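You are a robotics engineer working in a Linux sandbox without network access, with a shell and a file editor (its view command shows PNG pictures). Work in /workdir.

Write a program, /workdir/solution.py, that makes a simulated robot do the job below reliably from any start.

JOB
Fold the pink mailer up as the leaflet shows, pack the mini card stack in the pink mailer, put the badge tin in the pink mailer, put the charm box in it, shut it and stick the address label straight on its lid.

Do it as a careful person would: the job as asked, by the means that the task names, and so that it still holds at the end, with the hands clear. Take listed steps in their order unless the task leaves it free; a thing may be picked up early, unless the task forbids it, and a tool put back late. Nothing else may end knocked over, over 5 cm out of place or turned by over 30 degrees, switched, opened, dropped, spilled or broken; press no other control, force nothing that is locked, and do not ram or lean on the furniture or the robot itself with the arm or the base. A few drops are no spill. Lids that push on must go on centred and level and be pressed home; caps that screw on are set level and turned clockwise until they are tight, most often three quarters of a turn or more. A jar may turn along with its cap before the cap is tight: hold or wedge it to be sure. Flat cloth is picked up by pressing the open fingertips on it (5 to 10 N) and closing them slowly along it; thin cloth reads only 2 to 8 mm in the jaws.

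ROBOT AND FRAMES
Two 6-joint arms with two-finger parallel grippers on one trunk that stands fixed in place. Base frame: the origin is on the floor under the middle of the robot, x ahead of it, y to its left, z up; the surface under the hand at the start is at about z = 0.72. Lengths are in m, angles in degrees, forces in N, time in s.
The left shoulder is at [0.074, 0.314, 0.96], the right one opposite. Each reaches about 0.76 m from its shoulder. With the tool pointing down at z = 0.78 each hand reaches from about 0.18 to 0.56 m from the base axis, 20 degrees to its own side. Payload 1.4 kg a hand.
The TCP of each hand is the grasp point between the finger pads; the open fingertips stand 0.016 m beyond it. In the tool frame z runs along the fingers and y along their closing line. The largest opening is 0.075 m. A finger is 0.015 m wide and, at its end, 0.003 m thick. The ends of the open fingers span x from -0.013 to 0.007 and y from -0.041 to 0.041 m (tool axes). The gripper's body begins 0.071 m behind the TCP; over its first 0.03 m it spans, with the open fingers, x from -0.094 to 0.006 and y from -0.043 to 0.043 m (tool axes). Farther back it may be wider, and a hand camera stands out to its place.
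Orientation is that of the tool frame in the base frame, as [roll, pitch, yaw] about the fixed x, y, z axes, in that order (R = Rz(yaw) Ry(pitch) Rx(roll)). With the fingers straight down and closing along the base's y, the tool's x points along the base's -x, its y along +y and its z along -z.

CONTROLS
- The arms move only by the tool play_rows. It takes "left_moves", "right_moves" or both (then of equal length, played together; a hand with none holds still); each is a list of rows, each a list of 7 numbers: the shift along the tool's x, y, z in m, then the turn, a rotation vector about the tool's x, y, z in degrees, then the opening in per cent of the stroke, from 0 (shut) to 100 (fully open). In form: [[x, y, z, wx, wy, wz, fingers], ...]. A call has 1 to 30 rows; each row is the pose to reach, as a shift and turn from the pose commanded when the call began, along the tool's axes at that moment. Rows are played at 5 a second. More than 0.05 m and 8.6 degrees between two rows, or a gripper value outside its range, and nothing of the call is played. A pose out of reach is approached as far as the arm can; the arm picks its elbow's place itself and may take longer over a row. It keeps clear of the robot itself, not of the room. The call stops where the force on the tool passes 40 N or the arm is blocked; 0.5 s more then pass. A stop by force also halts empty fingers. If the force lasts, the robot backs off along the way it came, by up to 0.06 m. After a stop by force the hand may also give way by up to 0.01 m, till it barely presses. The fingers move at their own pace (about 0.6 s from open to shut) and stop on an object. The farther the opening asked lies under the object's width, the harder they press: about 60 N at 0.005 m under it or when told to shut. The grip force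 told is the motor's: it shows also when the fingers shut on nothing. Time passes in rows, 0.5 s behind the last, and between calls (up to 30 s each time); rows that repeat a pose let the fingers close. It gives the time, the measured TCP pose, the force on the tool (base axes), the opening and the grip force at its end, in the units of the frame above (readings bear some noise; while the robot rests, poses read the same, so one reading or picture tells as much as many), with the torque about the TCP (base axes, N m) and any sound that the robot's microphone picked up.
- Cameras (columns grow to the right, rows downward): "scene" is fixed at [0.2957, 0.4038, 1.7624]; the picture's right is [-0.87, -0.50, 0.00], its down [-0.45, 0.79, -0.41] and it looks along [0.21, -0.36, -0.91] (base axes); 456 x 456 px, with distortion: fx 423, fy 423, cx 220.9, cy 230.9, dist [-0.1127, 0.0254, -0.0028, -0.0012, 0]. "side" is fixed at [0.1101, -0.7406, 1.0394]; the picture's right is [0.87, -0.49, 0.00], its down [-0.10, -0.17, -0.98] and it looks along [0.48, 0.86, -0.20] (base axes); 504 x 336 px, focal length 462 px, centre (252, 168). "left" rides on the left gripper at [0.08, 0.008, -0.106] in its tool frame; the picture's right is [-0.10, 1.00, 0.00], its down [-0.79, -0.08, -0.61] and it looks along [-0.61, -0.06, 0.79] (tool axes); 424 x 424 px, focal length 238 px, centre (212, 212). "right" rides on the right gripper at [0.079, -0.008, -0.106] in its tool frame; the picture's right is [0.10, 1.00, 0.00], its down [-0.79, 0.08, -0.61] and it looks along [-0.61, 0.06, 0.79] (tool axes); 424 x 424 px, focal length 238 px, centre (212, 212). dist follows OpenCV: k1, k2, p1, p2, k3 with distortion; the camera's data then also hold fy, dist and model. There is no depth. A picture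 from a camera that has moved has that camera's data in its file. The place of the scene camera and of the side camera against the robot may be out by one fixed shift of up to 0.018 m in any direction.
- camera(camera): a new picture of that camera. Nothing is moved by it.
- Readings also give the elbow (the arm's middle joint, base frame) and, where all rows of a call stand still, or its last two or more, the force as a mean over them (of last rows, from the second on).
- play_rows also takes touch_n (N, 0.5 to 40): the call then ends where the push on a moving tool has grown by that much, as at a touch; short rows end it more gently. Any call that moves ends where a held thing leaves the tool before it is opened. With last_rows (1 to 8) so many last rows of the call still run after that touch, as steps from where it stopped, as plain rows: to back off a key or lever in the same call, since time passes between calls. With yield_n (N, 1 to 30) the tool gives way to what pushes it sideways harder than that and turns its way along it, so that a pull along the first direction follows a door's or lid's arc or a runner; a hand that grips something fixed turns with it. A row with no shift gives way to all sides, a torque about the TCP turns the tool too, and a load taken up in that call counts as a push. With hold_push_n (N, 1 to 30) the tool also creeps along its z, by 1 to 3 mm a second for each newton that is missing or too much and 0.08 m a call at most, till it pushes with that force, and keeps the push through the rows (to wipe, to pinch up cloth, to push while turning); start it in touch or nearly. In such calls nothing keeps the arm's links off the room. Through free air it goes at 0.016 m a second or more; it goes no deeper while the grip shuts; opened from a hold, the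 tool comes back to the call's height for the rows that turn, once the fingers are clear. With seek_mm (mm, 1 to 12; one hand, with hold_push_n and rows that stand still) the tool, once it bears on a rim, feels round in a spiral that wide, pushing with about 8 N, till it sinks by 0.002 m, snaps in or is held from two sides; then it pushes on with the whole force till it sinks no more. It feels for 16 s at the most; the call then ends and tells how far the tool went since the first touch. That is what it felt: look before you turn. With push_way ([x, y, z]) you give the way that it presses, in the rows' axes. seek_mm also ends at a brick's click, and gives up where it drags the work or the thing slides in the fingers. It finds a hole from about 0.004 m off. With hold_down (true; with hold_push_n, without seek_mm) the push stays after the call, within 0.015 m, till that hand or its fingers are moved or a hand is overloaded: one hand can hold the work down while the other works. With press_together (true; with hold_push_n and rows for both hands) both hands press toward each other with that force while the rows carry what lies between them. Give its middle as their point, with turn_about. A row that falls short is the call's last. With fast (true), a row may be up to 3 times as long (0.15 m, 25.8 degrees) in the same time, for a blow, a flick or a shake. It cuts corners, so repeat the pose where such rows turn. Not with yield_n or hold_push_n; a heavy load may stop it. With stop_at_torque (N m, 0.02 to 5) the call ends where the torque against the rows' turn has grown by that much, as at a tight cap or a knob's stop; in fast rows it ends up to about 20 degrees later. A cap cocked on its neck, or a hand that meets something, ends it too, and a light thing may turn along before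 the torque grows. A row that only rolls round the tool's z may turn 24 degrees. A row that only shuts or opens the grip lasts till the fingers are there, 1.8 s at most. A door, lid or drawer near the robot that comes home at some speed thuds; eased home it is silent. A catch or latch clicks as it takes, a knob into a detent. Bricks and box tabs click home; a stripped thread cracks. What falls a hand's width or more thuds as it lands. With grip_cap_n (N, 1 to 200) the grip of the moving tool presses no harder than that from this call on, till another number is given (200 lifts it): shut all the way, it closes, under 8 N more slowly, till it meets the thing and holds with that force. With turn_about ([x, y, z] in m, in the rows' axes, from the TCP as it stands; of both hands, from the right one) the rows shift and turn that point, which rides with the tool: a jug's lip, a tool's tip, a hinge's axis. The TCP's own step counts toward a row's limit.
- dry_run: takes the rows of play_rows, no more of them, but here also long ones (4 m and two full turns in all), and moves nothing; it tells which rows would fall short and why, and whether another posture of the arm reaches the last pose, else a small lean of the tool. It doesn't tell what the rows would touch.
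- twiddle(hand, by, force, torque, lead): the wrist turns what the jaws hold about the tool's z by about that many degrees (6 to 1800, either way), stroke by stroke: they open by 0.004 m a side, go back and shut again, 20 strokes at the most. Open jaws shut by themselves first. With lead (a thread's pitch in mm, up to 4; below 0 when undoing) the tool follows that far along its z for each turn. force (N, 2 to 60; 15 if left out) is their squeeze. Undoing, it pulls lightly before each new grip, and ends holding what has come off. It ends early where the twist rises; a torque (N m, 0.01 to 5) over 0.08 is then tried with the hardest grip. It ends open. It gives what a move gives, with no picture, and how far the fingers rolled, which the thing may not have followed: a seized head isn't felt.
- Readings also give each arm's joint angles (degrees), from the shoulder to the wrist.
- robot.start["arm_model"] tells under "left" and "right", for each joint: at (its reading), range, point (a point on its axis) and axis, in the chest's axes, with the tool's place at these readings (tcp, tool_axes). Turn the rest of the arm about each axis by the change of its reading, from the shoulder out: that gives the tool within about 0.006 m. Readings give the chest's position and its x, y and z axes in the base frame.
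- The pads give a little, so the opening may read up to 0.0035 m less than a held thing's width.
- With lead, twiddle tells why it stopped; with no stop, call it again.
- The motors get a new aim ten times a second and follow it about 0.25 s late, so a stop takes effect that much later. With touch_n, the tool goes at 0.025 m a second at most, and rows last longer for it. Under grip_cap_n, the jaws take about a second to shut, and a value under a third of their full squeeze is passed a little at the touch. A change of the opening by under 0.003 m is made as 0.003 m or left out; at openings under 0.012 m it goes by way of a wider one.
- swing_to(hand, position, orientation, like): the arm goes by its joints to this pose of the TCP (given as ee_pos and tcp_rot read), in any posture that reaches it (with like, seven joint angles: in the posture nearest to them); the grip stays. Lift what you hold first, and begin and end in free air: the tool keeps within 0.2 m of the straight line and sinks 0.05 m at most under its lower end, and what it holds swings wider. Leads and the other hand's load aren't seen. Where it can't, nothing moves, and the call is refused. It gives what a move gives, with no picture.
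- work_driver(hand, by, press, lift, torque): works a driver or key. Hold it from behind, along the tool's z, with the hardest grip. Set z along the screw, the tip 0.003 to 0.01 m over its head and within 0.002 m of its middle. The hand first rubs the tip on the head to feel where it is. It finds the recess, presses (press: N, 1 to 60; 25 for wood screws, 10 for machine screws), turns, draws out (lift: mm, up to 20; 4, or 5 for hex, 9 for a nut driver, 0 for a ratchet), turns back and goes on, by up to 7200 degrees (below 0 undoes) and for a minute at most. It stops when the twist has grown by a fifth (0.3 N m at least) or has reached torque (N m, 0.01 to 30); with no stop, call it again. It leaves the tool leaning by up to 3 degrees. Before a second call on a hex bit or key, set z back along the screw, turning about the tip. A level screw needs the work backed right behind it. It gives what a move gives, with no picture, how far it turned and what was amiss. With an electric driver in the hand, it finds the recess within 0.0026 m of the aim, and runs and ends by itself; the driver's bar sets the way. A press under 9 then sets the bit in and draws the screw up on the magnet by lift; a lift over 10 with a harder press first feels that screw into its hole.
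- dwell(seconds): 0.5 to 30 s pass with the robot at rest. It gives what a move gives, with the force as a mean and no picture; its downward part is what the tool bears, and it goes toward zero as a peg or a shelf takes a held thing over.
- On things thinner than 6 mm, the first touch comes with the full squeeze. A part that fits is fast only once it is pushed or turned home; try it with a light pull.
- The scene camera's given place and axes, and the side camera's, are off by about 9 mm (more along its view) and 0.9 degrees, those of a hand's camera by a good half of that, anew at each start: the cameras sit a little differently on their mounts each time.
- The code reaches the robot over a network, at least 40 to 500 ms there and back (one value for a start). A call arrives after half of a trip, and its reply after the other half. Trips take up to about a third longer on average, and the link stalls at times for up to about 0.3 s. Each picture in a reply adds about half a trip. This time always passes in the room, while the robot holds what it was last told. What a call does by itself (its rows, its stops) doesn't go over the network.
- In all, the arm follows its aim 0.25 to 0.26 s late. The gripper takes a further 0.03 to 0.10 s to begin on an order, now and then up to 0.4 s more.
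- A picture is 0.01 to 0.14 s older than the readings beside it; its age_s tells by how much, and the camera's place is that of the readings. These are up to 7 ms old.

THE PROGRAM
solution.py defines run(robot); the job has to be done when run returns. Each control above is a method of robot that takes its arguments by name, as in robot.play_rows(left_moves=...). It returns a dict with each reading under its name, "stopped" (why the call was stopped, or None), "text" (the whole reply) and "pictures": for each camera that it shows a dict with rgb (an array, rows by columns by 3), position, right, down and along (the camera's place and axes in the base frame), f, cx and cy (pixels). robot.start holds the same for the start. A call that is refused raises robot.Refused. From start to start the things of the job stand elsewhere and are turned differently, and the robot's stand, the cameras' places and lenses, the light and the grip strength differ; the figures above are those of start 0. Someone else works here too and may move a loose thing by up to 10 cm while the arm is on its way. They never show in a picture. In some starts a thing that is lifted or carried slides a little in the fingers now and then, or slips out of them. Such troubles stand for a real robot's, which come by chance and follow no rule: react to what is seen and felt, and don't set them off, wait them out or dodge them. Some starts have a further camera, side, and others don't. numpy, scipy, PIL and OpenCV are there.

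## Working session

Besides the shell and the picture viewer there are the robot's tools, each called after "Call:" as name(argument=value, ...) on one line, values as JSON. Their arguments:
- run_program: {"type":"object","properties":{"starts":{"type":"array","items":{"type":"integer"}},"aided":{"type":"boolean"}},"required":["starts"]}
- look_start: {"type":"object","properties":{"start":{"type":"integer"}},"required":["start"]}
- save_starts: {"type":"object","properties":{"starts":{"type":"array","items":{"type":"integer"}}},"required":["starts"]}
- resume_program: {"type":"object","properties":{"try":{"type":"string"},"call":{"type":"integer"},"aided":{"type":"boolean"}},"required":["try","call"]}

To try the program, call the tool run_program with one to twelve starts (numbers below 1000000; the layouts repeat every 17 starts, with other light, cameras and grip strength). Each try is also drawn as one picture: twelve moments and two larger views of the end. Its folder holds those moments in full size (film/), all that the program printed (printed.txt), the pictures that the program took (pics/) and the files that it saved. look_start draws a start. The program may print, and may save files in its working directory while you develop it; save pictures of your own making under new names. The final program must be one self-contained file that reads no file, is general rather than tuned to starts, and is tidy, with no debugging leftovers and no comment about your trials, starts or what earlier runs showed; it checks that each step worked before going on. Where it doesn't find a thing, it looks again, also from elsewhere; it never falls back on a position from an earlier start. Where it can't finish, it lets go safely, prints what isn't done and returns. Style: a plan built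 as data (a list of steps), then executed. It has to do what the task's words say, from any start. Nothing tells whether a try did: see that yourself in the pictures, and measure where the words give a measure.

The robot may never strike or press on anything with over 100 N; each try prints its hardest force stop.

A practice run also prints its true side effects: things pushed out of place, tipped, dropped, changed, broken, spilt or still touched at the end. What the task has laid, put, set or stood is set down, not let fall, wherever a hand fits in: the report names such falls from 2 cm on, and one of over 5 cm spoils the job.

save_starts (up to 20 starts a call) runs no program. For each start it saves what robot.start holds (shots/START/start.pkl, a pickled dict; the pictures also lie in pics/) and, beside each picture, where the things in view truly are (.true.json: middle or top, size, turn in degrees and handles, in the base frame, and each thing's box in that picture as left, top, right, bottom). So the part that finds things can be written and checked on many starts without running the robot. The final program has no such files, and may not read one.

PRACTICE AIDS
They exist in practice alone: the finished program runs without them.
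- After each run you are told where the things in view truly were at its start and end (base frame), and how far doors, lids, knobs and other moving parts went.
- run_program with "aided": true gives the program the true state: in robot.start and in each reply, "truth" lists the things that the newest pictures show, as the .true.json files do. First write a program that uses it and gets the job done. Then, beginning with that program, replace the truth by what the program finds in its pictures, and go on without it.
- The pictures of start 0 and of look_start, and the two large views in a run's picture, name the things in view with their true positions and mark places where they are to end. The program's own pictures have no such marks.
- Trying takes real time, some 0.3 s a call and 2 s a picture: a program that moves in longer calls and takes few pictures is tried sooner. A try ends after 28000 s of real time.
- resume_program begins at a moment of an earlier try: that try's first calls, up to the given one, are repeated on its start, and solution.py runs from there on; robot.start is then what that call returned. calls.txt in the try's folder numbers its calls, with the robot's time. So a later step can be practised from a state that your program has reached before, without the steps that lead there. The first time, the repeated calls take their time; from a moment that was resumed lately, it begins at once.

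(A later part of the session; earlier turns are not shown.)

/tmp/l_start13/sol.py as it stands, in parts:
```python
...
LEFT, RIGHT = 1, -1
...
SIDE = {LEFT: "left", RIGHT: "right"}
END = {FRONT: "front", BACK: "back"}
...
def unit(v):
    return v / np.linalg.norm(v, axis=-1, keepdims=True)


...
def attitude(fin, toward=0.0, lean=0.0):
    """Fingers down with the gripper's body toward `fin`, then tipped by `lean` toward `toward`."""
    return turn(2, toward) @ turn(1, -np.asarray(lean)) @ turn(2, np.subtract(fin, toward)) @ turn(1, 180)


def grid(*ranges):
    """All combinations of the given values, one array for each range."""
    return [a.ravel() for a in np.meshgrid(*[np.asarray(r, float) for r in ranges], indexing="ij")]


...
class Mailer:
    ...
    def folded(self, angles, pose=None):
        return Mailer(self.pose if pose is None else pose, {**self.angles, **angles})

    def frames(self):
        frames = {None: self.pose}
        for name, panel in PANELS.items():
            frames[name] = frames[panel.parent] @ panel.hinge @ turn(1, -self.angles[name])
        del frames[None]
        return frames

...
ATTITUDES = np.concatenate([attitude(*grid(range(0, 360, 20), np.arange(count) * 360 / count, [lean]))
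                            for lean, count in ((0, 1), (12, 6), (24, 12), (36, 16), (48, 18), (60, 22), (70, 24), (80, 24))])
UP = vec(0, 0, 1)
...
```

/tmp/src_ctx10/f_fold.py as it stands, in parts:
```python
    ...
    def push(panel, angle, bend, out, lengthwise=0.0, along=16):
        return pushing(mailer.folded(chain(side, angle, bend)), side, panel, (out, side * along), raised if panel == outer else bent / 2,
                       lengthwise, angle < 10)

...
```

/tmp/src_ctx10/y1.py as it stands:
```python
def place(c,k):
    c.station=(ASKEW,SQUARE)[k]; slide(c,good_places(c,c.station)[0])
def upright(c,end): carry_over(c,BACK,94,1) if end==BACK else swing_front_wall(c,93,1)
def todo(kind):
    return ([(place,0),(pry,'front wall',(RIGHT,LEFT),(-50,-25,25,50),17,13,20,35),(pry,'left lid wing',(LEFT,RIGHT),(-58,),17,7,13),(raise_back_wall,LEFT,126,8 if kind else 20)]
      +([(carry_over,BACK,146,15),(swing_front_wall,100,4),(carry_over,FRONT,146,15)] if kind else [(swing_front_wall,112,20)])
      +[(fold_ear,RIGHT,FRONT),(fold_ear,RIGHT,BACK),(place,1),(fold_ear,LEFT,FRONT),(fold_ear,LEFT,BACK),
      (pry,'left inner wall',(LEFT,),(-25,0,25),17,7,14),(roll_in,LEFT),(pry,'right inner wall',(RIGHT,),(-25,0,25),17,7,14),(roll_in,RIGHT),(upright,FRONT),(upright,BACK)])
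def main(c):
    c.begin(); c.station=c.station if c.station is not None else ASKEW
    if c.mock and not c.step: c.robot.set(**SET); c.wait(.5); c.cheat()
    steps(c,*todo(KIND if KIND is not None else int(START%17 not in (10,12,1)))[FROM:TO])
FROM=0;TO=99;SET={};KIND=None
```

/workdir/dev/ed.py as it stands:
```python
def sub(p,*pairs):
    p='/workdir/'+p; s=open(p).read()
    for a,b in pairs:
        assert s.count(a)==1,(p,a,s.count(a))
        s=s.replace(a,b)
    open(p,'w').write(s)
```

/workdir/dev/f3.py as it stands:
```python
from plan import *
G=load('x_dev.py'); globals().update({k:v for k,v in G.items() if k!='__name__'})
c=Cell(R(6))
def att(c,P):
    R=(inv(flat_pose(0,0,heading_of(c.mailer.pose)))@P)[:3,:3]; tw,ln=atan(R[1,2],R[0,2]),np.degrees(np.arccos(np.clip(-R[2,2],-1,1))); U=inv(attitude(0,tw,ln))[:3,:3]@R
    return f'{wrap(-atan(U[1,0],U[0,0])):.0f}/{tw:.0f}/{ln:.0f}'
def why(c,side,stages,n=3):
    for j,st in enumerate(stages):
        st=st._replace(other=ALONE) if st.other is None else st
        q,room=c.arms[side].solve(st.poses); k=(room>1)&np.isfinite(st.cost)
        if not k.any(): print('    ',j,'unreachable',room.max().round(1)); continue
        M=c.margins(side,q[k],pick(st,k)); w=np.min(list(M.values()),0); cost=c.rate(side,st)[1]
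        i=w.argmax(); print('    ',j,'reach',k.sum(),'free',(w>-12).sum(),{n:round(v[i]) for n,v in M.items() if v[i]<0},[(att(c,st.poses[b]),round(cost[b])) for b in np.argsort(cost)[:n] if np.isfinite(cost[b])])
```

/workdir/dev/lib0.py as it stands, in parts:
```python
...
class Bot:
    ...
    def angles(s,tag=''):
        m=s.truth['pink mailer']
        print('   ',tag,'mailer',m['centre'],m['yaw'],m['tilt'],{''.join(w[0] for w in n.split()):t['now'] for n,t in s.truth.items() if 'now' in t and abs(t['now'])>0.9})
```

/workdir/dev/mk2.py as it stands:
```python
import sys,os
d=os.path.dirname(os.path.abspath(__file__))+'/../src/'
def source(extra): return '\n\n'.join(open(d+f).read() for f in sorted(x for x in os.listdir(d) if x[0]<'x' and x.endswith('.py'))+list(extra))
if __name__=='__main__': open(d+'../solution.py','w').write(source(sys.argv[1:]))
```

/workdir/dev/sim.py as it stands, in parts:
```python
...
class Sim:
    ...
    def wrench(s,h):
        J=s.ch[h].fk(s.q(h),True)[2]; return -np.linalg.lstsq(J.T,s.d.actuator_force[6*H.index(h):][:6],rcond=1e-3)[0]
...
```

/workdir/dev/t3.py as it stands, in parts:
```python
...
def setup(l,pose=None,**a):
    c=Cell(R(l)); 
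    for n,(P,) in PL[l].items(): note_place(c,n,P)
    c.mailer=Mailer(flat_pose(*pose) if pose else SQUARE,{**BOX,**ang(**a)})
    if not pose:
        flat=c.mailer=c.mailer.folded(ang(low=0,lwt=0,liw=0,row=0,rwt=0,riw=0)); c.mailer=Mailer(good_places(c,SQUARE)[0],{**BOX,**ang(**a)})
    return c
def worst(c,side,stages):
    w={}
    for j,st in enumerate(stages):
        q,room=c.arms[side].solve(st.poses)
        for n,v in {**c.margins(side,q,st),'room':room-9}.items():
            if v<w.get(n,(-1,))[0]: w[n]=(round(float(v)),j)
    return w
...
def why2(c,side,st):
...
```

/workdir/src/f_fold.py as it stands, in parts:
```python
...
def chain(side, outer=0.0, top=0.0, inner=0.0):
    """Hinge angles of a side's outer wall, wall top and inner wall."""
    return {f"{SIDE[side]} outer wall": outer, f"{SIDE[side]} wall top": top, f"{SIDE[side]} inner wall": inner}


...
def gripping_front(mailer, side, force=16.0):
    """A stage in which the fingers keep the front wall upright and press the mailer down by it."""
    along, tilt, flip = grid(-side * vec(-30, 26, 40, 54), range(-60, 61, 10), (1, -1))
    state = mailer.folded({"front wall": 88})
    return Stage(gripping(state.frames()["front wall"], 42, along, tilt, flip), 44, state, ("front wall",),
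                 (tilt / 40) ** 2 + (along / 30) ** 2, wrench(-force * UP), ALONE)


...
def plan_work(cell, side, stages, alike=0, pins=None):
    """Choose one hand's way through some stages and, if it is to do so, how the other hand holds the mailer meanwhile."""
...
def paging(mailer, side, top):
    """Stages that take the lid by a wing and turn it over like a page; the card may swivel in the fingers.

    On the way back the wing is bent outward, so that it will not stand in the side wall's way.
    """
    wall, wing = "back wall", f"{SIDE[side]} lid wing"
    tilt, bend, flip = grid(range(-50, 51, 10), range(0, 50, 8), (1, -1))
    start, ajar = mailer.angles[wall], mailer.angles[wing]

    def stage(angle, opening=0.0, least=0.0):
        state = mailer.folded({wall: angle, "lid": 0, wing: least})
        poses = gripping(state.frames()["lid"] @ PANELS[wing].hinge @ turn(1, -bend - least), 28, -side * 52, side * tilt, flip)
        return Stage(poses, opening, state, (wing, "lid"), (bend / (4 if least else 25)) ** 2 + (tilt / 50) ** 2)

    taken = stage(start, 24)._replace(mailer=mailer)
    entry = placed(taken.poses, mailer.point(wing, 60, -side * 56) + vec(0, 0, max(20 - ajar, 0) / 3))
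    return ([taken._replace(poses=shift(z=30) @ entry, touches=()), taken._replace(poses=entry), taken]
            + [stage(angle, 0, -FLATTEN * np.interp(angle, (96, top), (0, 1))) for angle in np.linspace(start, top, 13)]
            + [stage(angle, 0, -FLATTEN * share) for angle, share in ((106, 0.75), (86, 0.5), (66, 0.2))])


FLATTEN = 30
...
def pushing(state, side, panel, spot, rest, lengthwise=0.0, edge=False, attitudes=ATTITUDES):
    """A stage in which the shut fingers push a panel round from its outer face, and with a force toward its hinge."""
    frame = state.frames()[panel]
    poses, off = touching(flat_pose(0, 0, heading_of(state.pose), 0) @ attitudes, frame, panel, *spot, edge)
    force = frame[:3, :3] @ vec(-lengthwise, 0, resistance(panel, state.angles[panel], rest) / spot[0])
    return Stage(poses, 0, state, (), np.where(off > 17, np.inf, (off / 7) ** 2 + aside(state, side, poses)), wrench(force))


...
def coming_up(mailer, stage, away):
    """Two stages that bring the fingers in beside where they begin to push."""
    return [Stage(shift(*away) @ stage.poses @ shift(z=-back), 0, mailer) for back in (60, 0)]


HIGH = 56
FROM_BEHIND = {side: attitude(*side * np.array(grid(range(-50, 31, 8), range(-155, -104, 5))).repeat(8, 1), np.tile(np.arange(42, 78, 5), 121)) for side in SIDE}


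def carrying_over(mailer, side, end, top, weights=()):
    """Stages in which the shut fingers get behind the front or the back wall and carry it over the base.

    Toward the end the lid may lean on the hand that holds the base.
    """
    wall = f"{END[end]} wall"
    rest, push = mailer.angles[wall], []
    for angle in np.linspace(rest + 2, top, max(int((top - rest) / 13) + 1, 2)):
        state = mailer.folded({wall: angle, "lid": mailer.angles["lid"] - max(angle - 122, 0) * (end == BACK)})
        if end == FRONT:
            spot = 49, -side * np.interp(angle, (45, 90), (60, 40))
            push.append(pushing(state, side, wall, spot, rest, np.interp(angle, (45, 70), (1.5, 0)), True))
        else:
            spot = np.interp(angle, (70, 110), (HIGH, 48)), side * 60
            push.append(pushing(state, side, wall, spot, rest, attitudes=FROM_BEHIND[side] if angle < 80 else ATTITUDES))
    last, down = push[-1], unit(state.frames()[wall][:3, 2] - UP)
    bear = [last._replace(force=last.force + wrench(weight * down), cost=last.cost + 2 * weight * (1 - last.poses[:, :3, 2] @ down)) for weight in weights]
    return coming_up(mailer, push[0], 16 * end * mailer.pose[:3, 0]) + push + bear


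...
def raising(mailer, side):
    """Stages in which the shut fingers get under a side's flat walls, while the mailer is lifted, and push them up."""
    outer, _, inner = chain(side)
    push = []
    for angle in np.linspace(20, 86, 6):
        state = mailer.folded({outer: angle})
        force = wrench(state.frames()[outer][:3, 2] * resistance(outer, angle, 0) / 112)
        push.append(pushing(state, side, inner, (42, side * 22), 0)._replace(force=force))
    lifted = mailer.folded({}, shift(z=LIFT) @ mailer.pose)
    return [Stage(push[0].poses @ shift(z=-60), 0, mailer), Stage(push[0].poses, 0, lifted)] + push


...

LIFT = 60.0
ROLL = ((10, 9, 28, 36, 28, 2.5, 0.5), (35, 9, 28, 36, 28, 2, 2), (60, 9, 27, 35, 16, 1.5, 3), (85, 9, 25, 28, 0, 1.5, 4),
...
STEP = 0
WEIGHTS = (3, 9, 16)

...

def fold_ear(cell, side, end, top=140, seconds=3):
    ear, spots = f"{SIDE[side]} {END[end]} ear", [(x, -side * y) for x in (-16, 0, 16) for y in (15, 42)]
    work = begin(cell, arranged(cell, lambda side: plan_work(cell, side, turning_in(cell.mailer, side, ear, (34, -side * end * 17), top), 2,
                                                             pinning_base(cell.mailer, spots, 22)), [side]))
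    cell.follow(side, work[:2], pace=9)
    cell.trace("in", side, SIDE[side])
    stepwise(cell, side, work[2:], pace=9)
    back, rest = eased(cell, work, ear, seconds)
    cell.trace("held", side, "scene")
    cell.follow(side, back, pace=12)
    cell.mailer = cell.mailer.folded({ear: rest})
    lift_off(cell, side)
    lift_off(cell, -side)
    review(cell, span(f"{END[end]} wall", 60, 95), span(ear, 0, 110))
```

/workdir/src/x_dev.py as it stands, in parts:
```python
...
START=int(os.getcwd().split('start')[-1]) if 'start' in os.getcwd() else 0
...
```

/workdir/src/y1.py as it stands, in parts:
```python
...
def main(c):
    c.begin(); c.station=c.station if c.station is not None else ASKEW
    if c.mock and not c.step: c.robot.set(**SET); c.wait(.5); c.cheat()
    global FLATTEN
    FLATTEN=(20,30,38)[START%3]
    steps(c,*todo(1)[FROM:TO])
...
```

```bash
cd /workdir/dev; python3 - <<'E'
from ed import sub
sub('src/f_fold.py',
('''HIGH = 56
FROM_BEHIND = {side: attitude(*side * np.array(grid(range(-50, 31, 8), range(-155, -104, 5))).repeat(8, 1), np.tile(np.arange(42, 78, 5), 121)) for side in SIDE}


''','''def from_side(side, towards, leans):
    """Closely spaced attitudes, in which a hand finds a way under a low panel."""
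    fin, toward, lean = grid(range(-50, 31, 8), towards, leans)
    return attitude(side * fin, -side * toward, lean)


'''),
('''            spot = np.interp(angle, (70, 110), (HIGH, 48)), side * 60
            push.append(pushing(state, side, wall, spot, rest, attitudes=FROM_BEHIND[side] if angle < 80 else ATTITUDES))
''','''            attitudes = from_side(side, range(105, 156, 5), range(42, 78, 5)) if angle < 80 else ATTITUDES
            push.append(pushing(state, side, wall, (np.interp(angle, (70, 110), (56, 48)), side * 60), rest, attitudes=attitudes))
'''),
('''    for angle in np.linspace(20, 86, 6):
''','''    for angle in np.linspace(25, 86, 6):
'''),
('''        push.append(pushing(state, side, inner, (42, side * 22), 0)._replace(force=force))''',
'''        attitudes = from_side(side, range(35, 91, 5), range(54, 83, 4)) if angle < 30 else ATTITUDES
        push.append(pushing(state, side, inner, (42, side * 22), 0, attitudes=attitudes)._replace(force=force))'''),
('LIFT = 60.0','LIFT = 75.0'))
E
cat > t1.py <<'E'
from t3 import *
for pose in ((400,-50,4),(416,-131,6),(400,20,6),(370,-60,12),(440,-60,-5)):
  for side in SIDE:
    c=setup(6,pose,row=0,rwt=0,riw=0,llw=0,bw=72,**(dict(low=0,lwt=0,liw=0) if side==LEFT else {})); c.blocks={}; pin=gripping_front(c.mailer,side); o=f'{side:2d} {pose}'
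    for f,a in ((raising,{}),(straightening,chain(side,42)),(rolling,{**chain(side,42),'back wall':85}))[::1 if side==LEFT else 2]:
        c.mailer=c.mailer.folded(a); pin=gripping_front(c.mailer,side); st=f(pin.mailer,side)
        try: w=plan_work(c,side,st,2,pin); o+=f' | {w.effort:.0f} {worst(c,side,w.stages)} {att(c,w.stages[2].poses)} pin {att(c,w.pin.poses)}'
        except Trouble as e: o+=f' | {e} {why2(c,side,st)}'
    print(o.replace("'",''))
E
python3 t1.py
```

```text
 1 (400, -50, 4) | 8 {room: (-2, 0), mailer: (-1, 2)} 6/-75/70 pin -89/87/30 | 14 {room: (-4, 0), table: (-1, 2), mailer: (-3, 2)} 14/-105/67 pin -89/87/30 | 12 {} 4/-71/40 pin -89/87/30
-1 (400, -50, 4) | 13 {} -14/85/66 pin -90/-79/10 | 14 {} -7/59/42 pin -91/-87/30
 1 (416, -131, 6) | 7 {room: (-2, 0)} -2/-90/70 pin -89/87/30 | 15 {table: (-1, 2), mailer: (-3, 3)} 14/-105/67 pin -89/87/30 | 12 {} 4/-71/40 pin -89/87/30
-1 (416, -131, 6) | 15 {room: (-4, 0), mailer: (-2, 2)} -6/70/66 pin -90/-79/10 | 17 {} -10/49/46 pin -91/-87/30
 1 (400, 20, 6) | 12 {room: (-2, 3)} 6/-90/70 pin 90/85/20 | 21 {mailer: (-6, 2)} 14/-105/62 pin 90/85/20 | 14 {} 6/-65/41 pin 91/88/50
-1 (400, 20, 6) | 11 {room: (-3, 0)} -6/90/70 pin -90/-85/20 | 13 {} -6/65/41 pin -91/-87/30
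 1 (370, -60, 12) | 10 {beam: (-2, 0), mailer: (-1, 2)} 22/-90/62 pin -89/87/30 | 6 {} 6/-115/62 pin -89/87/30 | 12 {} 3/-77/39 pin -89/87/30
-1 (370, -60, 12) | 12 {mailer: (-1, 2)} -22/70/70 pin -90/-79/10 | 15 {} -8/54/44 pin -91/-87/30
 1 (440, -60, -5) | 10 {mailer: (-2, 2)} 22/-55/78 pin 90/85/20 | no clear way for the left hand 0:r 1:r 2:r 3:{mai: -14} | 13 {} 6/-65/41 pin 91/88/50
-1 (440, -60, -5) | 12 {room: (-3, 0)} 2/90/70 pin -90/-79/10 | 14 {} -6/65/41 pin -91/-87/30
```

```bash
cd /workdir; cat > dev/full.sh <<'E'
#!/bin/bash
# full.sh "G-dict" layouts... : whole flow on the mock, 2 at a time; logs in /tmp/full_N.txt
cd /workdir; G=$1; shift
printf "%s\n" "$@" | xargs -P2 -I{} sh -c "timeout 500 python3 dev/loc2.py {} x_dev.py y1.py film=0 \"G=$G\" mu_table=.45 mu_finger=.7 > /tmp/full_{}.txt 2>&1"
for l in "$@"; do echo -n "$l: "; awk '/^>>/{s=$0; sub(/>> /,"",s)} /slide [0-9]/{n++} /TROUBLE/{t=$0; sub(/ *TROUBLE /,"",t); gsub(/the /,"",t); printf "[%s: %s] ", s, substr(t,1,40)} /SOUND/{printf "<%s> ", s} /Error/{print} / done /{t1=$2} /^near/{h=$0; sub(/.*hits/,"",h)} END{print "END",s,t1,"slides",n,h}' /tmp/full_$l.txt | tr -d "'"; done
E
chmod +x dev/full.sh; time dev/full.sh "{'TO':18}" 0 5 10 13
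```

```text
0: [raise_side 1: left outer wall has not come up] [raise_side 1: left outer wall has not come up] [roll_in 1: left wall has not clicked home] [roll_in 1: left wall has not clicked home] [raise_side -1: right outer wall has not come up] [raise_side -1: right outer wall has not come up] [roll_in -1: right wall has not clicked home] [roll_in -1: right wall has not clicked home] END guard 0 t863 slides 7  [(lcap3, tuck_flap), (lf-1_1, left_front_ear), (lf-1_1, left_lid_wing), (lf1_1, left_front_ear), (lf1_1, left_lid_wing), (rf-1_1, right_front_ear), (rf1_1, right_front_ear), (rrail, right_lid_wing)]
5: [raise_side 1: left outer wall has not come up] [raise_side 1: left outer wall has not come up] [roll_in 1: left wall has not clicked home] [roll_in 1: left wall has not clicked home] [raise_side -1: right outer wall has not come up] [raise_side -1: right outer wall has not come up] [roll_in -1: right wall has not clicked home] [roll_in -1: right wall has not clicked home] END guard 0 t843 slides 7  [(lcap3, tuck_flap), (lf-1_1, left_front_ear), (lf1_1, left_front_ear), (rf-1_1, right_front_ear), (rf1_1, right_front_ear), (rf1_1, right_inner_wall), (rrail, lid)]
10: [raise_side 1: left outer wall has not come up] [raise_side 1: left outer wall has not come up] [roll_in 1: left wall has not clicked home] [roll_in 1: left wall has not clicked home] [raise_side -1: arms cannot get at work] [raise_side -1: right outer wall has not come up] [roll_in -1: right wall has not clicked home] [roll_in -1: right wall has not clicked home] END guard 0 t907 slides 18  [(lf-1_1, left_front_ear), (lf-1_1, left_inner_wall), (lf-1_1, left_lid_wing), (lf1_1, left_front_ear), (lf1_1, left_lid_wing), (rf-1_1, right_front_ear), (rf1_1, right_front_ear), (rrail, feeder), (rrail, lid),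 (rrail, table)]
13: [raise_side 1: left outer wall has not come up] [raise_side 1: left outer wall has not come up] [roll_in 1: left wall has not clicked home] [roll_in 1: left wall has not clicked home] [raise_side -1: right outer wall has not come up] [raise_side -1: right outer wall has not come up] [roll_in -1: right wall has not clicked home] [roll_in -1: right wall has not clicked home] END guard 0 t896 slides 14  [(lcap3, tuck_flap), (lf-1_1, left_front_ear), (lf-1_1, left_lid_wing), (lf1_1, left_front_ear), (lf1_1, left_lid_wing), (lrail, table), (rf-1_1, right_front_ear), (rf1_1, right_front_ear), (rrail, lid)]
real	4m18.465s
user	8m21.928s
sys	0m0.500s
```

```bash
cd /workdir; awk '/^>> fold_ear 1 1/{f=1} /^>> roll_in 1/{n++; if(n==2) exit} f' /tmp/full_5.txt | grep -v "NO WAY\|recovered" | sed -E 's/ (rfe|rbe|row|rwt|riw|llw)=[-0-9.]+//g; s/ lag \[[^]]*\]//; s/ +/ /g' | cut -c1-190 | head -24
```

```text
>> fold_ear 1 1
 thread left 0.6s room 21 effort 19 {'mini card stack': (-3, 1), 'mailer': (-3, 11)} 0/-65/60 20/-65/60
 thread right 1.0s room 45 effort 8 {} 100/60/12
#142 t426 in tip[ 84.5 119.8 17.4] err[-0. 0.3 -0.2] F[-2.3 3.4 5.4] w0.0 | [369.8 -67.8 721.4] 10.7 0.0 fw=82 bw=81 lfe=69
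#144 t434 held tip[33.5 62.4 23.8] err[4.3 0.7 1.7] F[-2.6 5.3 5.6] w-0.0 | [369.8 -67.8 721.4] 10.7 0.0 fw=82 bw=79 lfe=68 lbe=145
#149 t449 done | [369.8 -67.8 721.4] 10.7 0.0 fw=82 bw=80 lfe=68 lbe=73
>> raise_side 1
 thread left 0.5s room 6 effort 3 {} -18/-90/70 -20/-90/70
 thread right 0.2s room 20 effort 4 {} -90/85/20 -90/85/20
#153 t463 lifted tip[-63.1 -30.8 115.8] err[-1.3 -0.4 -1.4] F[ 5.4 -0.8 -3.4] w2.9 | [368.1 -68.7 791.1] 10.6 4.6 fw=72 bw=81 lfe=67 lbe=70
#154 t466 under tip[-22. 193.6 41.1] err[ 0. 0.4 -0.3] F[3.4 5.4 4.5] w0.0 | [367.1 -69.7 788.5] 10.4 7.3 fw=69 bw=81 l=0.5 lfe=67 lbe=70
#155 t470 down tip[-53.4 -28.4 43.6] err[-0.3 2. 0.1] F[-0.5 1.9 18.1] w2.9 | [369. -64.8 723.5] 11.0 1.3 fw=88 bw=81 lfe=67 lbe=70 low=13 lwt=10 liw=8.9
#156 t474 up tip[-21.7 97.7 114. ] err[ 0.3 -1. 0.9] F[-2.6 4.9 3.9] w0.0 | [368. -64.6 721.9] 11.6 0.3 fw=88 bw=81 lfe=67 lbe=70 low=3.2 lwt=28 liw=2.7
 TROUBLE the left outer wall has not come up
>> raise_side 1
 thread left 0.5s room 11 effort 2 {} 30/-85/66 20/-90/70
 thread right 0.2s room 21 effort 4 {} -90/85/20 -90/85/20
#167 t508 lifted tip[-63.4 -31.1 115.7] err[-1.3 -0.4 -1.5] F[ 6.1 -1. -2.6] w2.9 | [366.5 -66.2 791. ] 11.5 4.7 fw=72 bw=81 lfe=67 lbe=69 low=3.8 lwt=25 liw=2.7
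#168 t510 under tip[-22. 180.1 63.3] err[ 0. 0.4 -0.3] F[0.1 5. 6.3] w0.0 | [365.5 -67. 788.6] 11.3 7.2 fw=70 bw=81 l=0.5 lfe=67 lbe=69 low=3.8 lwt=25 liw=2.7
#169 t514 down tip[-52.2 -30.6 42.9] err[ 1.2 0.2 -0.5] F[ 0.9 1.3 18.9] w2.9 | [369.3 -64.4 722.6] 11.5 0.7 fw=88 bw=81 lfe=67 lbe=69 low=13 lwt=42 liw=6.5
#170 t518 up tip[-21.8 73.7 110.8] err[ 0.2 -0.9 0.8] F[-1.3 4.2 5.8] w0.0 | [368.7 -64.6 721.4] 12.0 0.0 fw=88 bw=81 lfe=67 lbe=69 low=3.4 lwt=28 liw=2.7
 TROUBLE the left outer wall has not come up
#177 t537 done | [368.4 -64.6 721.4] 12.0 0.0 fw=85 bw=81 lfe=67 lbe=69 low=4.1 lwt=25 liw=2.7
>> straighten_back 1
```

```bash
cd /workdir; for s in 0 3 8 11 13 14 6; do awk '/^>> fold_ear/{e=($3==1?"l":"r") ($4==1?"b":"f") "e"; w=($4==1?"bw":"fw")} /^>> pry left inner/{exit} e&&/ (held|done) /{match($0," " e "~?=[-0-9.]+"); a=substr($0,RSTART,RLENGTH); match($0," " w "~?=[-0-9.]+"); printf "%s%s |", a, substr($0,RSTART,RLENGTH)} END{print ""}' runs/047_start$s/out.txt; done; grep -n "def crease\|0.63\|0\.5\b" dev/sim.py | head; sed -n '/def creep/,/^    def [a-z]*(/p' dev/sim.py | head -30
```

```text
 rfe=146 fw=76 | rfe=83 fw=74 | rbe=138 bw=68 | rbe=79 bw=68 | rbe=79 bw=69 | lfe=142 fw=74 | lfe=81 fw=74 | lbe=142 bw=67 | lbe=81 bw=67 |
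 rfe=143 fw=77 | rfe=82 fw=77 | rbe=144 bw=68 | rbe=82 bw=68 | rbe=82 bw=68 | lfe=138 fw=74 | lfe=78 fw=74 | lbe=141 bw=64 | lbe=80 bw=64 |
 rfe=147 fw=76 | rfe=84 fw=76 | rbe=140 bw=72 | rbe=80 bw=72 | rbe=80 bw=72 | lfe=144 fw=72 | lfe=83 fw=72 | lbe=145 bw=67 | lbe=83 bw=67 |
 rfe=149 fw=76 | rfe=85 fw=75 | rbe=141 bw=68 | rbe=80 bw=68 | rbe=80 bw=68 | lfe=139 fw=73 | lfe=79 fw=73 | lbe=143 bw=63 | lbe=81 bw=63 |
 rfe=146 fw=78 | rfe=85 fw=77 | rbe=140 bw=70 | rbe=81 bw=70 | rbe=81 bw=70 | lfe=143 fw=72 | lfe=83 fw=72 | lbe=139 bw=67 | lbe=81 bw=67 |
 rfe=142 fw=77 | rfe=82 fw=77 | rbe=139 bw=69 | rbe=79 bw=69 | rbe=79 bw=69 | lfe=138 fw=78 | lfe=79 fw=78 | lbe=145 bw=66 | lbe=83 bw=66 |
 rfe=149 fw=77 | rfe=86 fw=77 | rbe=140 bw=67 | rbe=81 bw=67 | rbe=81 bw=67 | lfe=138 fw=74 | lfe=80 fw=74 | lbe=140 bw=64 | lbe=80 bw=64 |
22:    P['back wall']=('base',(51.5,0),0,rect(0,63.3,84.9),170)
24:    P['tuck flap']=('lid',(99.8,0),0,[(0,-72.5),(38.5,-72.5),(50.5,-67.5),(55.5,-55.5),(55.5,55.5),(50.5,67.5),(38.5,72.5),(0,72.5)],148)
29:        P[n+' outer wall']=('base',(0,s*88.25),s*90,rect(0,63,53),103)
122:            s.mx=np.maximum(s.mx,th); gap=s.mx-.45*(s.mx-7); k=.9*s.My*np.interp(s.mx,(7,10.5,16,40,180),(.68,1,1+s.peak,1,1.05))/gap
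```

```bash
cd /workdir; sed -n 112,132p dev/sim.py; grep -n "def set" -A12 dev/sim.py | head -16
```

```text
        s.m.qpos_spring[s.hq]=np.radians(s.rest); mj.mj_forward(s.m,s.d)
    def q(s,h): return np.degrees(s.d.qpos[s.qa[h]])+s.ch[h].at-s.off[h]
    def ang(s): return dict(zip(s.hn,np.degrees(s.d.qpos[s.hq])))
    def step(s,t):
        M,D=s.m,s.d
        for _ in range(int(round(t/.02))):
            for k,h in enumerate(H):
                s.flt[h]+=(s.aim[h]-s.flt[h])*.12; D.ctrl[6*k:6*k+6]=np.radians(s.flt[h]-s.ch[h].at+s.off[h])
                s.gf[h]+=np.clip(s.g[h]-s.gf[h],-3.4 if s.gf[h]>20 else -1,3.4); D.ctrl[12+k]=s.gf[h]*.000375; M.actuator_forcerange[12+k,0]=-2*min(30,s.cap[h])
            th=np.degrees(D.qpos[s.hq]); r=s.rest
            s.mx=np.maximum(s.mx,th); gap=s.mx-.45*(s.mx-7); k=.9*s.My*np.interp(s.mx,(7,10.5,16,40,180),(.68,1,1+s.peak,1,1.05))/gap
            r[:]=np.maximum(r,np.where(th>7,th-gap,-99)); r+=np.maximum(0,np.where(th>7,th-.68*gap,-99)-r)*.02/12; r[:]=np.minimum(r,th+np.maximum(.3*gap,8))
            M.jnt_stiffness[s.hj]=k*57.3
            for n in('left','right'):
                i=[s.hn.index(n+x) for x in(' outer wall',' wall top',' inner wall')]
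                if n not in s.latched and abs(th[i[0]]-90)<8 and th[i].sum()>266 and abs(th[i[1]]-90)<float(os.environ.get("CLICK",14)): s.latched.add(n); s.sound='click'
                if n in s.latched: r[i]=90; M.jnt_stiffness[s.hj[i]]=s.My[i]*10
            M.qpos_spring[s.hq]=np.radians(r); mj.mj_step(M,D,10)
            for g1,g2 in D.contact.geom[:D.ncon]:
                if M.geom_contype[g1]==4 or M.geom_contype[g2]==4:
                    a,b=(g1,g2) if M.geom_contype[g1]==4 else (g2,g1); s.hits[(M.geom(a).name,M.geom(b).name or 'mat')]=1
109:    def set(s,**a):
110-        for n,v in a.items():
111-            v,m=v if isinstance(v,tuple) else (v,max(v/.62+7,7) if v>3 else 7); i=[''.join(w[0] for w in x.split()) for x in s.hn].index(n); s.mx[i]=m; s.rest[i]=v-.1*(m-.45*(m-7))*(v>3); s.d.qpos[s.hq[i]]=np.radians(v)
112-        s.m.qpos_spring[s.hq]=np.radians(s.rest); mj.mj_forward(s.m,s.d)
113-    def q(s,h): return np.degrees(s.d.qpos[s.qa[h]])+s.ch[h].at-s.off[h]
114-    def ang(s): return dict(zip(s.hn,np.degrees(s.d.qpos[s.hq])))
115-    def step(s,t):
116-        M,D=s.m,s.d
117-        for _ in range(int(round(t/.02))):
118-            for k,h in enumerate(H):
119-                s.flt[h]+=(s.aim[h]-s.flt[h])*.12; D.ctrl[6*k:6*k+6]=np.radians(s.flt[h]-s.ch[h].at+s.off[h])
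120-                s.gf[h]+=np.clip(s.g[h]-s.gf[h],-3.4 if s.gf[h]>20 else -1,3.4); D.ctrl[12+k]=s.gf[h]*.000375; M.actuator_forcerange[12+k,0]=-2*min(30,s.cap[h])
121-            th=np.degrees(D.qpos[s.hq]); r=s.rest
```

```bash
cd /workdir/dev; python3 - <<'E'
from ed import sub
sub('dev/sim.py',('*.02/12;','*.02/4;'))
sub('src/f_fold.py',
('top=140, seconds=3):','top=153, seconds=8):'),
('''    rest, push = mailer.angles[wall], []
    for angle in np.linspace(rest + 2, top, max(int((top - rest) / 13) + 1, 2)):
''','''    rest, stages = mailer.angles[wall], []
    path = [(angle, 0) for angle in np.linspace(rest + 2, top, max(int((top - rest) / 13) + 1, 2))]
    for angle, weight in path + [(top + weight / 2, weight) for weight in weights]:
'''),
('push.append(pushing(state, side, wall, spot, rest, np.interp(angle, (45, 70), (1.5, 0)), True))','push = pushing(state, side, wall, spot, rest, np.interp(angle, (45, 70), (1.5, 0)), True)'),
('push.append(pushing(state, side, wall, (np.interp(angle, (70, 110), (56, 48)), side * 60), rest, attitudes=attitudes))','push = pushing(state, side, wall, (np.interp(angle, (70, 110), (56, 48)), side * 60), rest, attitudes=attitudes)'),
('''    last, down = push[-1], unit(state.frames()[wall][:3, 2] - UP)
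    bear = [last._replace(force=last.force + wrench(weight * down), cost=last.cost + 2 * weight * (1 - last.poses[:, :3, 2] @ down)) for weight in weights]
    return coming_up(mailer, push[0], 16 * end * mailer.pose[:3, 0]) + push + bear
''','''        down = weight * unit(state.frames()[wall][:3, 2] - UP)
        stages.append(push._replace(force=push.force + wrench(down), cost=push.cost + 2 * (weight - push.poses[:, :3, 2] @ down)))
    return coming_up(mailer, stages[0], 16 * end * mailer.pose[:3, 0]) + stages
'''),
('WEIGHTS = (3, 9, 16)','WEIGHTS = (3, 8, 14)'))
sub('src/y1.py',("    global FLATTEN\n","    global FLATTEN,WEIGHTS\n    WEIGHTS=((3,8,14),(4,11,18))[START%2]\n"))
E
cd ..; time dev/full.sh "{'TO':18,'TRIES':1}" 5 12
```

```text
5: <roll_in 1> <roll_in -1> END guard 0 t622 slides 7  [(lf-1_1, left_inner_wall), (lf1_1, left_outer_wall), (lrail, lid), (rcap3, tuck_flap), (rf-1_1, front_wall), (rf1_1, front_wall), (rf1_1, right_front_ear), (rf1_1, right_inner_wall), (rrail, right_lid_wing)]
12: <roll_in 1> <roll_in -1> END guard 0 t672 slides 14  [(lf-1_1, left_inner_wall), (lf1_1, left_lid_wing), (lf1_1, left_outer_wall), (lrail, lid), (lrail, table), (rf-1_1, front_wall), (rf1_1, front_wall), (rf1_1, right_front_ear), (rf1_1, right_inner_wall), (rrail, right_front_ear), (rrail, table), (rrail, tuck_flap)]
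real	2m5.871s
user	3m40.540s
sys	0m0.288s
```

```bash
cd /workdir; awk '/^>> raise_side 1/{f=1} f' /tmp/full_12.txt | grep -v "NO WAY\|recovered\| roll " | sed -E 's/ (rfe|rbe|lfe|lbe|llw)=[-0-9.]+//g; s/ lag \[[^]]*\]//; s/ +/ /g; s/ F\[[^]]*\]//' | cut -c1-170 | head -44; (time dev/full.sh "{'FROM':18,'TRIES':1,'SET':dict(fw=87,bw=86,lfe=90,lbe=90,rfe=90,rbe=90,low=90,lwt=90,liw=90,row=90,rwt=90,riw=90)}" 0 8) 2>&1 | head -4
```

```text
>> raise_side 1
 thread left 0.3s room 6 effort 5 {'mailer': (-1, 3)} 6/-75/70 0/-75/70
 thread right 0.1s room 31 effort 6 {} 91/88/50 91/88/50
#159 t517 lifted tip[-63.8 -31.6 115.2] err[-1.5 -0.8 -1.9] w2.9 | [383.1 -28.2 793.1] 0.4 1.6 fw=75 bw=81 l=1.8
#160 t520 under tip[-22. 193.8 40.7] err[0. 0.3 0.1] w0.0 | [382.9 -28.6 791.8] 0.4 3.1 fw=74 bw=81 l=1.9
#161 t523 down tip[-53.7 -30.1 43.5] err[-0.1 0.7 0.1] w2.9 | [384.8 -26. 722.4] 0.5 0.6 fw=88 bw=81 l=1.6 low=17 lwt=6.0 liw=5.6 row=0.7
#162 t528 up tip[-22.7 99.2 111.7] err[-0.7 0.2 -1.3] w-0.0 | [384.5 -26. 721.4] 0.7 0.0 fw=88 bw=81 l=1.7 low=83 lwt=4.5 liw=4.0
#166 t539 done | [384.3 -26. 721.4] 0.8 0.0 fw=88 bw=82 l=1.7 low=48
>> straighten_back 1
 thread left 0.1s room 16 effort 2 {'mailer': (-1, 2)} 0/-115/60
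 thread right 0.1s room 26 effort 4 {} -89/87/30
 slide 46 [-14.1 7.9 -14.2]
 thread left 0.1s room 27 effort 0 {} -90/-0/2 -76/14/2
 thread right 0.1s room 33 effort 0 {} 90/-0/2 104/14/2
 slide 4 [-1.8 -0.5 -1. ]
 thread left 0.1s room 16 effort 2 {'mailer': (-1, 2)} 0/-115/60
 thread right 0.1s room 24 effort 4 {} -89/87/30 -89/87/30
#175 t568 upright tip[58. 59.9 54.6] err[ 0.6 -0.1 1.2] w-0.0 | [398.6 -30.8 721.4] 14.0 0.0 fw=88 bw=91 l=1.7 low=46
#176 t570 done | [398.6 -30.8 721.4] 14.0 0.0 fw=88 bw=90 l=1.7 low=45
>> roll_in 1
 thread left 0.2s room 28 effort 7 {} 4/-71/40 0/-0/24
#178 t577 in tip[-16. 188.2 70.5] err[-0. 0.1 0.2] w12.0 | [398.6 -30.8 721.4] 14.0 0.0 fw=88 bw=88 l=1.7 low=45
 SOUND #187 a click
#188 t592 open tip[-17.3 86. 22.6] err[-1.3 1.2 -3. ] w26.0 | [398.6 -30.9 721.4] 14.0 0.0 fw=88 bw=86 l=1.7 low=90 lwt=90 liw=90
#191 t597 done | [400.6 -29.4 721.4] 14.6 0.0 fw=90 bw=86 l=1.7 low=90 lwt=90 liw=90
>> raise_side -1
 thread right 0.3s room 4 effort 35 {'beam': (-8, 0), 'address label': (-6, 2), 'mailer': (-8, 1)} 18/55/62 20/60/70
 thread left 0.2s room 21 effort 5 {} 90/-85/20
 thread right 0.3s room 7 effort 11 {'beam': (-5, 0), 'address label': (-3, 2), 'mailer': (-4, 1)} 18/85/58 20/90/70
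 thread left 0.2s room 12 effort 4 {} 90/-85/20
 slide 98 [ 38.7 -54.9 24. ]
 thread left 0.1s room 27 effort 0 {} -90/-0/2 -114/-24/2
 thread right 0.1s room 19 effort 0 {} 90/-0/2 66/-24/2
 slide 4 [ 2. -1.9 1.1]
 thread right 0.3s room 16 effort 15 {'address label': (-3, 0), 'mailer': (-6, 1)} 18/90/54 20/98/60
 thread left 0.2s room 11 effort 4 {} 90/-85/20 90/-85/20
#198 t625 lifted tip[-63.1 31.2 115.5] err[-1.1 0.7 -1.7] w2.9 | [369.8 28.8 801.6] -8.9 7.6 fw=84 bw=84 l=1.4 low=90 lwt=90 liw=90
#199 t627 under tip[ -22.1 -196. 35.9] err[-0.1 -0.2 0.1] w-0.0 | [369.7 29.2 801.6] -8.8 7.6 fw=84 bw=84 l=1.5 low=90 lwt=90 liw=90
#200 t631 down tip[-54.2 30.3 43.5] err[-0.9 -0.2 0.1] w2.9 | [370.5 27.4 722. ] -8.9 0.4 fw=88 bw=84 l=1.7 low=90 lwt=90 liw=90 row=17 rwt=6.4 riw=6.1
#201 t635 up tip[ -23. -100.3 111.6] err[-1. -0.6 -1.4] w-0.0 | [370.4 27.4 721.4] -8.9 0.0 fw=88 bw=84 l=1.7 low=90 lwt=90 liw=90 row=82 rwt=4.6 riw=4.1
#205 t646 done | [370.3 27.4 721.4] -9.0 0.0 fw=88 bw=84 l=1.7 low=90 lwt=90 liw=90 row=48
>> roll_in -1
 thread right 0.2s room 29 effort 10 {'mailer': (-3, 13)} -4/71/40 0/-0/20
#207 t652 in tip[ -17.3 -184.4 73. ] err[-1.3 -0.4 -0.4] w12.0 | [370.2 27.4 721.4] -9.0 0.0 fw=88 bw=84 l=1.7 low=90 lwt=90 liw=90 row=47
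0: <> END guard 1 t245 slides 2  [(lf-1_0, badge tin), (lf-1_0, charm box), (lf-1_0, mini card stack), (lf-1_1, tuck_flap), (lf1_0, badge tin), (lf1_0, charm box), (lf1_0, mat), (lf1_0, mini card stack), (lf1_1, tuck_flap), (rf-1_1, lid), (rf-1_1, tuck_flap), (rf1_1, tuck_flap), (rrail, tuck_flap)]
8: <> END guard 1 t234 slides 2  [(lf-1_0, badge tin), (lf-1_0, charm box), (lf-1_0, mini card stack), (lf-1_1, tuck_flap), (lf1_0, badge tin), (lf1_0, charm box), (lf1_0, mini card stack), (lf1_1, tuck_flap), (rf-1_1, front_wall), (rf-1_1, lid), (rf-1_1, tuck_flap), (rf1_1, front_wall), (rf1_1, tuck_flap), (rrail, tuck_flap)]

real	1m13.830s
```

```bash
cd /workdir; awk '/^>> fold_wing 1/{f=1} f' /tmp/full_8.txt | grep -v "NO WAY\|recovered\| back " | sed -E 's/ (rfe|rbe|lfe|lbe|low|lwt|liw|row|rwt|riw)=[-0-9.]+//g; s/ lag \[[^]]*\]//; s/ +/ /g; s/ F\[[^]]*\]//' | cut -c1-170 | head -40; cat src/h_label.py | sed -n '/^def lay_label/,$p'
```

```text
>> fold_wing 1
 thread left 0.8s room 6 effort 7 {'mailer': (-3, 2)} -80/-75/80
 thread right 0.2s room 13 effort 9 {'mailer': (-2, 15)} -91/103/25
#47 t98 in tip[ 88.2 116.2 117.1] err[-0.1 0.5 -0.4] w-0.0 | [ 420. -169.9 721.4] -15.0 0.0 fw=84 bw=84
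#49 t114 held tip[ 57.2 47. 114.3] err[ 3.6 6.7 -2.9] w-0.1 | [ 420.4 -168.5 721.4] -15.3 0.0 fw=84 bw=84 llw=177
#53 t120 done | [ 420.4 -168.5 721.4] -15.3 0.0 fw=84 bw=84 llw=114
>> fold_wing -1
 thread right 1.2s room 6 effort 12 {'mailer': (-1, 13)} 60/75/70 80/75/70
 thread right 1.1s room 7 effort 28 {'mailer': (-4, 2)} -120/60/12 -140/82/60
 thread left 0.3s room 30 effort 22 {'mailer': (-7, 0)} -89/-103/25
 thread right 1.3s room 7 effort 28 {'mailer': (-4, 2)} -120/60/12 -140/82/60
 thread left 0.3s room 30 effort 22 {'mailer': (-7, 0)} -89/-103/25
 thread right 1.0s room 16 effort 14 {'mailer': (-1, 2)} -40/65/60 -60/65/60
 thread left 0.2s room 24 effort 22 {'mailer': (-7, 0)} -89/-103/25
 thread right 1.4s room 16 effort 14 {'mailer': (-1, 2)} -40/65/60 -60/65/60
 thread left 0.2s room 24 effort 22 {'mailer': (-7, 0)} -89/-103/25
 thread right 1.1s room 16 effort 18 {'mailer': (-3, 2)} -40/60/48 -60/65/60
 thread left 0.3s room 34 effort 22 {'mailer': (-7, 0)} -89/-103/25
 thread right 1.3s room 16 effort 18 {'mailer': (-3, 2)} -40/60/48 -60/65/60
 thread left 0.2s room 34 effort 22 {'mailer': (-7, 0)} -89/-103/25
 thread right 1.0s room 12 effort 18 {'mailer': (-3, 2)} -40/60/48 -60/65/60
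 thread left 0.3s room 33 effort 22 {'mailer': (-7, 0)} -89/-103/25
 thread right 1.3s room 12 effort 18 {'mailer': (-3, 2)} -40/60/48 -60/65/60
 thread left 0.2s room 33 effort 22 {'mailer': (-7, 0)} -89/-103/25
 thread right 1.1s room 4 effort 15 {'mailer': (-1, 2)} -40/65/60 -60/65/60
 thread left 0.3s room 27 effort 22 {'mailer': (-7, 0)} -89/-103/25
 thread right 1.4s room 4 effort 15 {'mailer': (-1, 2)} -40/65/60 -60/65/60
 thread left 0.4s room 27 effort 22 {'mailer': (-7, 0)} -89/-103/25
 thread right 1.0s room 9 effort 28 {'mailer': (-4, 2)} -120/60/12 -140/65/60
 thread left 0.2s room 24 effort 22 {'mailer': (-7, 0)} -89/-103/25
 thread right 1.2s room 9 effort 28 {'mailer': (-4, 2)} -120/60/12 -140/65/60
 thread left 0.2s room 24 effort 22 {'mailer': (-7, 0)} -89/-103/25
 thread right 1.0s room 2 effort 13 {'mailer': (-3, 13)} -120/75/70 -120/82/60
 thread left 0.4s room 8 effort 22 {'mailer': (-7, 0)} -89/-103/25
 thread right 1.3s room 2 effort 13 {'mailer': (-3, 13)} -120/75/70 -120/82/60
 thread left 0.3s room 8 effort 22 {'mailer': (-7, 0)} -89/-103/25
 thread right 1.0s room 10 effort 14 {'mailer': (-1, 2)} -40/65/60 -60/65/60
 thread left 0.3s room 17 effort 22 {'mailer': (-7, 0)} -89/-103/25
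 thread right 1.7s room 10 effort 14 {'mailer': (-1, 2)} -40/65/60 -60/65/60
 thread left 0.2s room 17 effort 22 {'mailer': (-7, 0)} -89/-103/25
def lay_label(cell):
    side = arranged(cell, lambda side: plan_labelling(cell, side), (RIGHT, LEFT)).side
    arm = cell.arms[side]
    cell.park(-side)
    examine(cell, side, LABEL)
    work = plan_labelling(cell, side)
    take, lay = work.stages
    cell.travel(side, take[0].poses, take[0].opening)
    cell.follow(side, take[1:2], pace=6)
    cell.move(side, Way(None, 0), rest=3, grip_cap_n=10)
    cell.follow(side, take[3:4], pace=3)
    cell.follow(side, take[4:], pace=8)
    cell.trace("peeled", side, "scene")
    gripped = inv(take[2].poses) @ cell.places[LABEL] @ shift(z=FEEDER_TOP) @ LABEL_GRIP
    pitch = np.degrees(np.arcsin(abs(gripped[2, 2])))
    nominal = gripped @ turn(1, pitch + 4) @ inv(LABEL_GRIP)
    arm.burden = np.r_[nominal[:3, 3], 44]
    cell.travel(side, lay[0].poses, pace=8)
    arm.burden = EMPTY
    cell.travel(-side, standoff(cell.mailer, work.pin), 0)
    picture = look(cell, -side)
    *lay, pin = following(cell, lay + [work.pin], work.mailer)
    if not cell.mock:
        held = locate(picture, BARE_LABEL, arm.pose @ nominal, (25, 25, 30))
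        say("   label in hand", picture.rating, held is not None and six_of(inv(arm.pose @ nominal) @ held))
        if held is None:
            raise Trouble("the label is not in the fingers")
        lay = [stage._replace(poses=stage.poses @ nominal @ inv(held) @ arm.pose) for stage in lay]
    cell.move(side, Way(shift(z=50) @ lay[1].poses), pace=8)
    cell.follow(side, lay[1:2], pace=4)
    cell.trace("laid", side, SIDE[-side])
    rows = cell.track(-side, [Way(shift(z=8) @ pin.poses)], 12)
    cell.play({-side: rows + cell.track(-side, [Way(pin.poses), Way(None, None, pin.force)], 4, rows)})
    cell.trace("pinned", -side, SIDE[-side])
    cell.follow(side, lay[2:3], rest=2, grip_cap_n=200)
    cell.follow(side, lay[3:], pace=5)
    cell.trace("let go", side, SIDE[-side])
    lift_off(cell, -side)


def dabbing_all(mailer):
    dabs = [dabbing(mailer, [spot], 4) for spot in ((0, 0), (-28, 0), (-28, 18), (28, 18), (28, -18), (-28, -18))]
    return [dabs[0]._replace(poses=shift(z=50) @ dabs[0].poses, force=FREE)] + [
        dab._replace(poses=shift(z=height) @ dab.poses, force=share * dab.force) for dab in dabs for height, share in ((14, 0), (4, 0), (0, 1), (14, 0))]


def press_label(cell):
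    planned = arranged(cell, lambda side: plan_work(cell, side, dabbing_all(cell.mailer), 24), (LEFT, RIGHT))
    side, work = planned.side, begin(cell, planned)
    cell.follow(side, work, pace=6)
    lift_off(cell, side)
    for hand in SIDE:
        cell.park(hand)
    picture = look(cell)
    if not cell.mock:
        pose = locate(picture, BARE_LABEL, label_place(cell.mailer), (30, 30, 30))
        say("   label on lid", picture.rating, pose is not None and six_of(inv(label_place(cell.mailer)) @ pose))
```

```bash
cd /workdir; for l in 8 0; do awk '/^>> fold_wing -1/{f=1} f' /tmp/full_$l.txt | grep -v "NO WAY\|recovered\| back \|thread" | sed -E 's/ (rfe|rbe|lfe|lbe|low|lwt|liw|row|rwt|riw)=[-0-9.]+//g; s/ lag \[[^]]*\]//; s/ +/ /g; s/ F\[[^]]*\]//; s/ 721.4\]/]/' | cut -c1-150 | head -20 | tail -$((l==8?20:9)); done
```

```text
>> fold_wing -1
 slide 172 [ 20.9 -133.7 -35.3]
 slide 6 [ 0.4 -4.8 -1. ]
#60 t147 in tip[ 89.4 -116. 117.6] err[-0.1 -0.2 0.2] w-0.0 | [357.1 -54.6] 19.0 0.0 fw=84 bw=84 llw=108
#62 t163 held tip[ 55.7 -44.2 117.9] err[ 3.2 -3.7 0.6] w-0.1 | [357.5 -55.4] 19.6 0.0 fw=84 bw=84 llw=107 rlw=176
#66 t170 done | [357.5 -55.4] 19.5 0.0 fw=84 bw=84 llw=107 rlw=114
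>> crease_tuck
#71 t186 at tip[ 71. 58.2 187.4] err[ 0.1 0.2 -0.2] w34.0 | [357.5 -55.4] 19.4 0.0 fw=88 bw=84 llw=107 rlw=109
#73 t192 turn tip[ 79.8 56.2 163.8] err[-1.4 -1.8 7. ] w1.3 | [368.9 -55.9 721.6] 18.9 0.1 fw=87 bw=84 l=-3.7 tf=91 llw=107 rlw=108
#79 t203 done | [365.6 -58.1] 19.0 0.0 fw=86 bw=84 tf=50 llw=107 rlw=107
>> shut_lid
#84 t219 shut tip[ 64.4 -9.6 191.2] err[-3.1 0.4 0.4] w75.0 | [365.5 -58.2] 19.0 0.0 fw=84 bw=84 tf=48 llw=107 rlw=106
#85 t222 shut tip[ 34.6 -8.9 160.5] err[35.7 1.1 30.8] w75.1 | [365.5 -58.2] 19.0 0.0 fw=84 bw=85 l=-3.0 tf=48 llw=107 rlw=106
#86 t224 shut tip[ 12.7 -10.3 109.6] err[12.2 -0.3 3.6] w57.6 | [362.7 -60.3] 20.4 0.0 fw=84 bw=91 l=9 tf=83 llw=107 rlw=106
#87 t226 shut tip[ 3.7 -10.9 100.3] err[15.8 -0.9 9.3] w56.6 | [363.2 -60.2] 19.3 0.0 fw=84 bw=91 l=22 tf=83 llw=107 rlw=106
#88 t227 shut tip[ 4.6 -10.6 102.4] err[36.9 -0.6 28.8] w56.8 | [363.1 -60.1] 19.2 0.0 fw=84 bw=91 l=20 tf=82 llw=107 rlw=106
#89 t229 shut tip[-6.2 -8.9 91.8] err[37.1 1.1 28.9] w75.4 | [362.9 -60.1] 19.2 0.0 fw=84 bw=90 l=31 tf=73 llw=107 rlw=106
#92 t234 done | [335.3 -91.2] 19.6 0.0 fw=84 bw=91 l=22 tf=55 llw=106 rlw=106
 things mcs[23. 11. 11.] -90/0 bt[16. 11. 27.] 86/0 cb[11. 12. 43.] -90/0 al[ -28. -440. 75.] -75/0
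>> guard 1
#88 t233 shut tip[ 33.7 -7.9 160.1] err[34.8 2.1 31.3] w75.1 | [368.8 -47.9] 10.1 0.0 fw=84 bw=85 l=-3.0 tf=52 llw=106 rlw=107
#89 t235 shut tip[ 13.4 -9.4 108.4] err[12.9 0.6 3.2] w57.6 | [367.3 -48.4] 10.5 0.0 fw=84 bw=91 l=9 tf=77 llw=106 rlw=107
#90 t236 shut tip[ 3.8 -9.6 99. ] err[15.6 0.4 8.7] w55.9 | [366.3 -48.3] 10.0 0.0 fw=84 bw=91 l=23 tf=78 llw=106 rlw=107
#91 t238 shut tip[ 4.3 -7.8 100.9] err[36.5 2.2 28.1] w56.7 | [364.8 -47.5] 9.5 0.0 fw=84 bw=91 l=20 tf=78 llw=106 rlw=107
#92 t240 shut tip[-6.7 -3.8 88. ] err[36.5 6.2 25.8] w75.4 | [363.3 -47.3] 9.3 0.0 fw=84 bw=91 l=28 tf=74 llw=106 rlw=107
#95 t245 done | [330.1 -66.2] 7.8 0.0 fw=84 bw=91 l=17 tf=57 llw=106 rlw=107
 things mcs[ 8. -2. 11.] -89/0 bt[ 5. 0. 27.] -60/0 cb[ 3. 1. 43.] 90/0 al[ 124. -277. 75.] 50/0
>> guard 1
near {'d': 0.05, 'who': ('left_rail', 'right_f-1_0'), 'call': 89} hits [('lf-1_0', 'badge tin'), ('lf-1_0', 'charm box'), ('lf-1_0', 'mini card stack'
```

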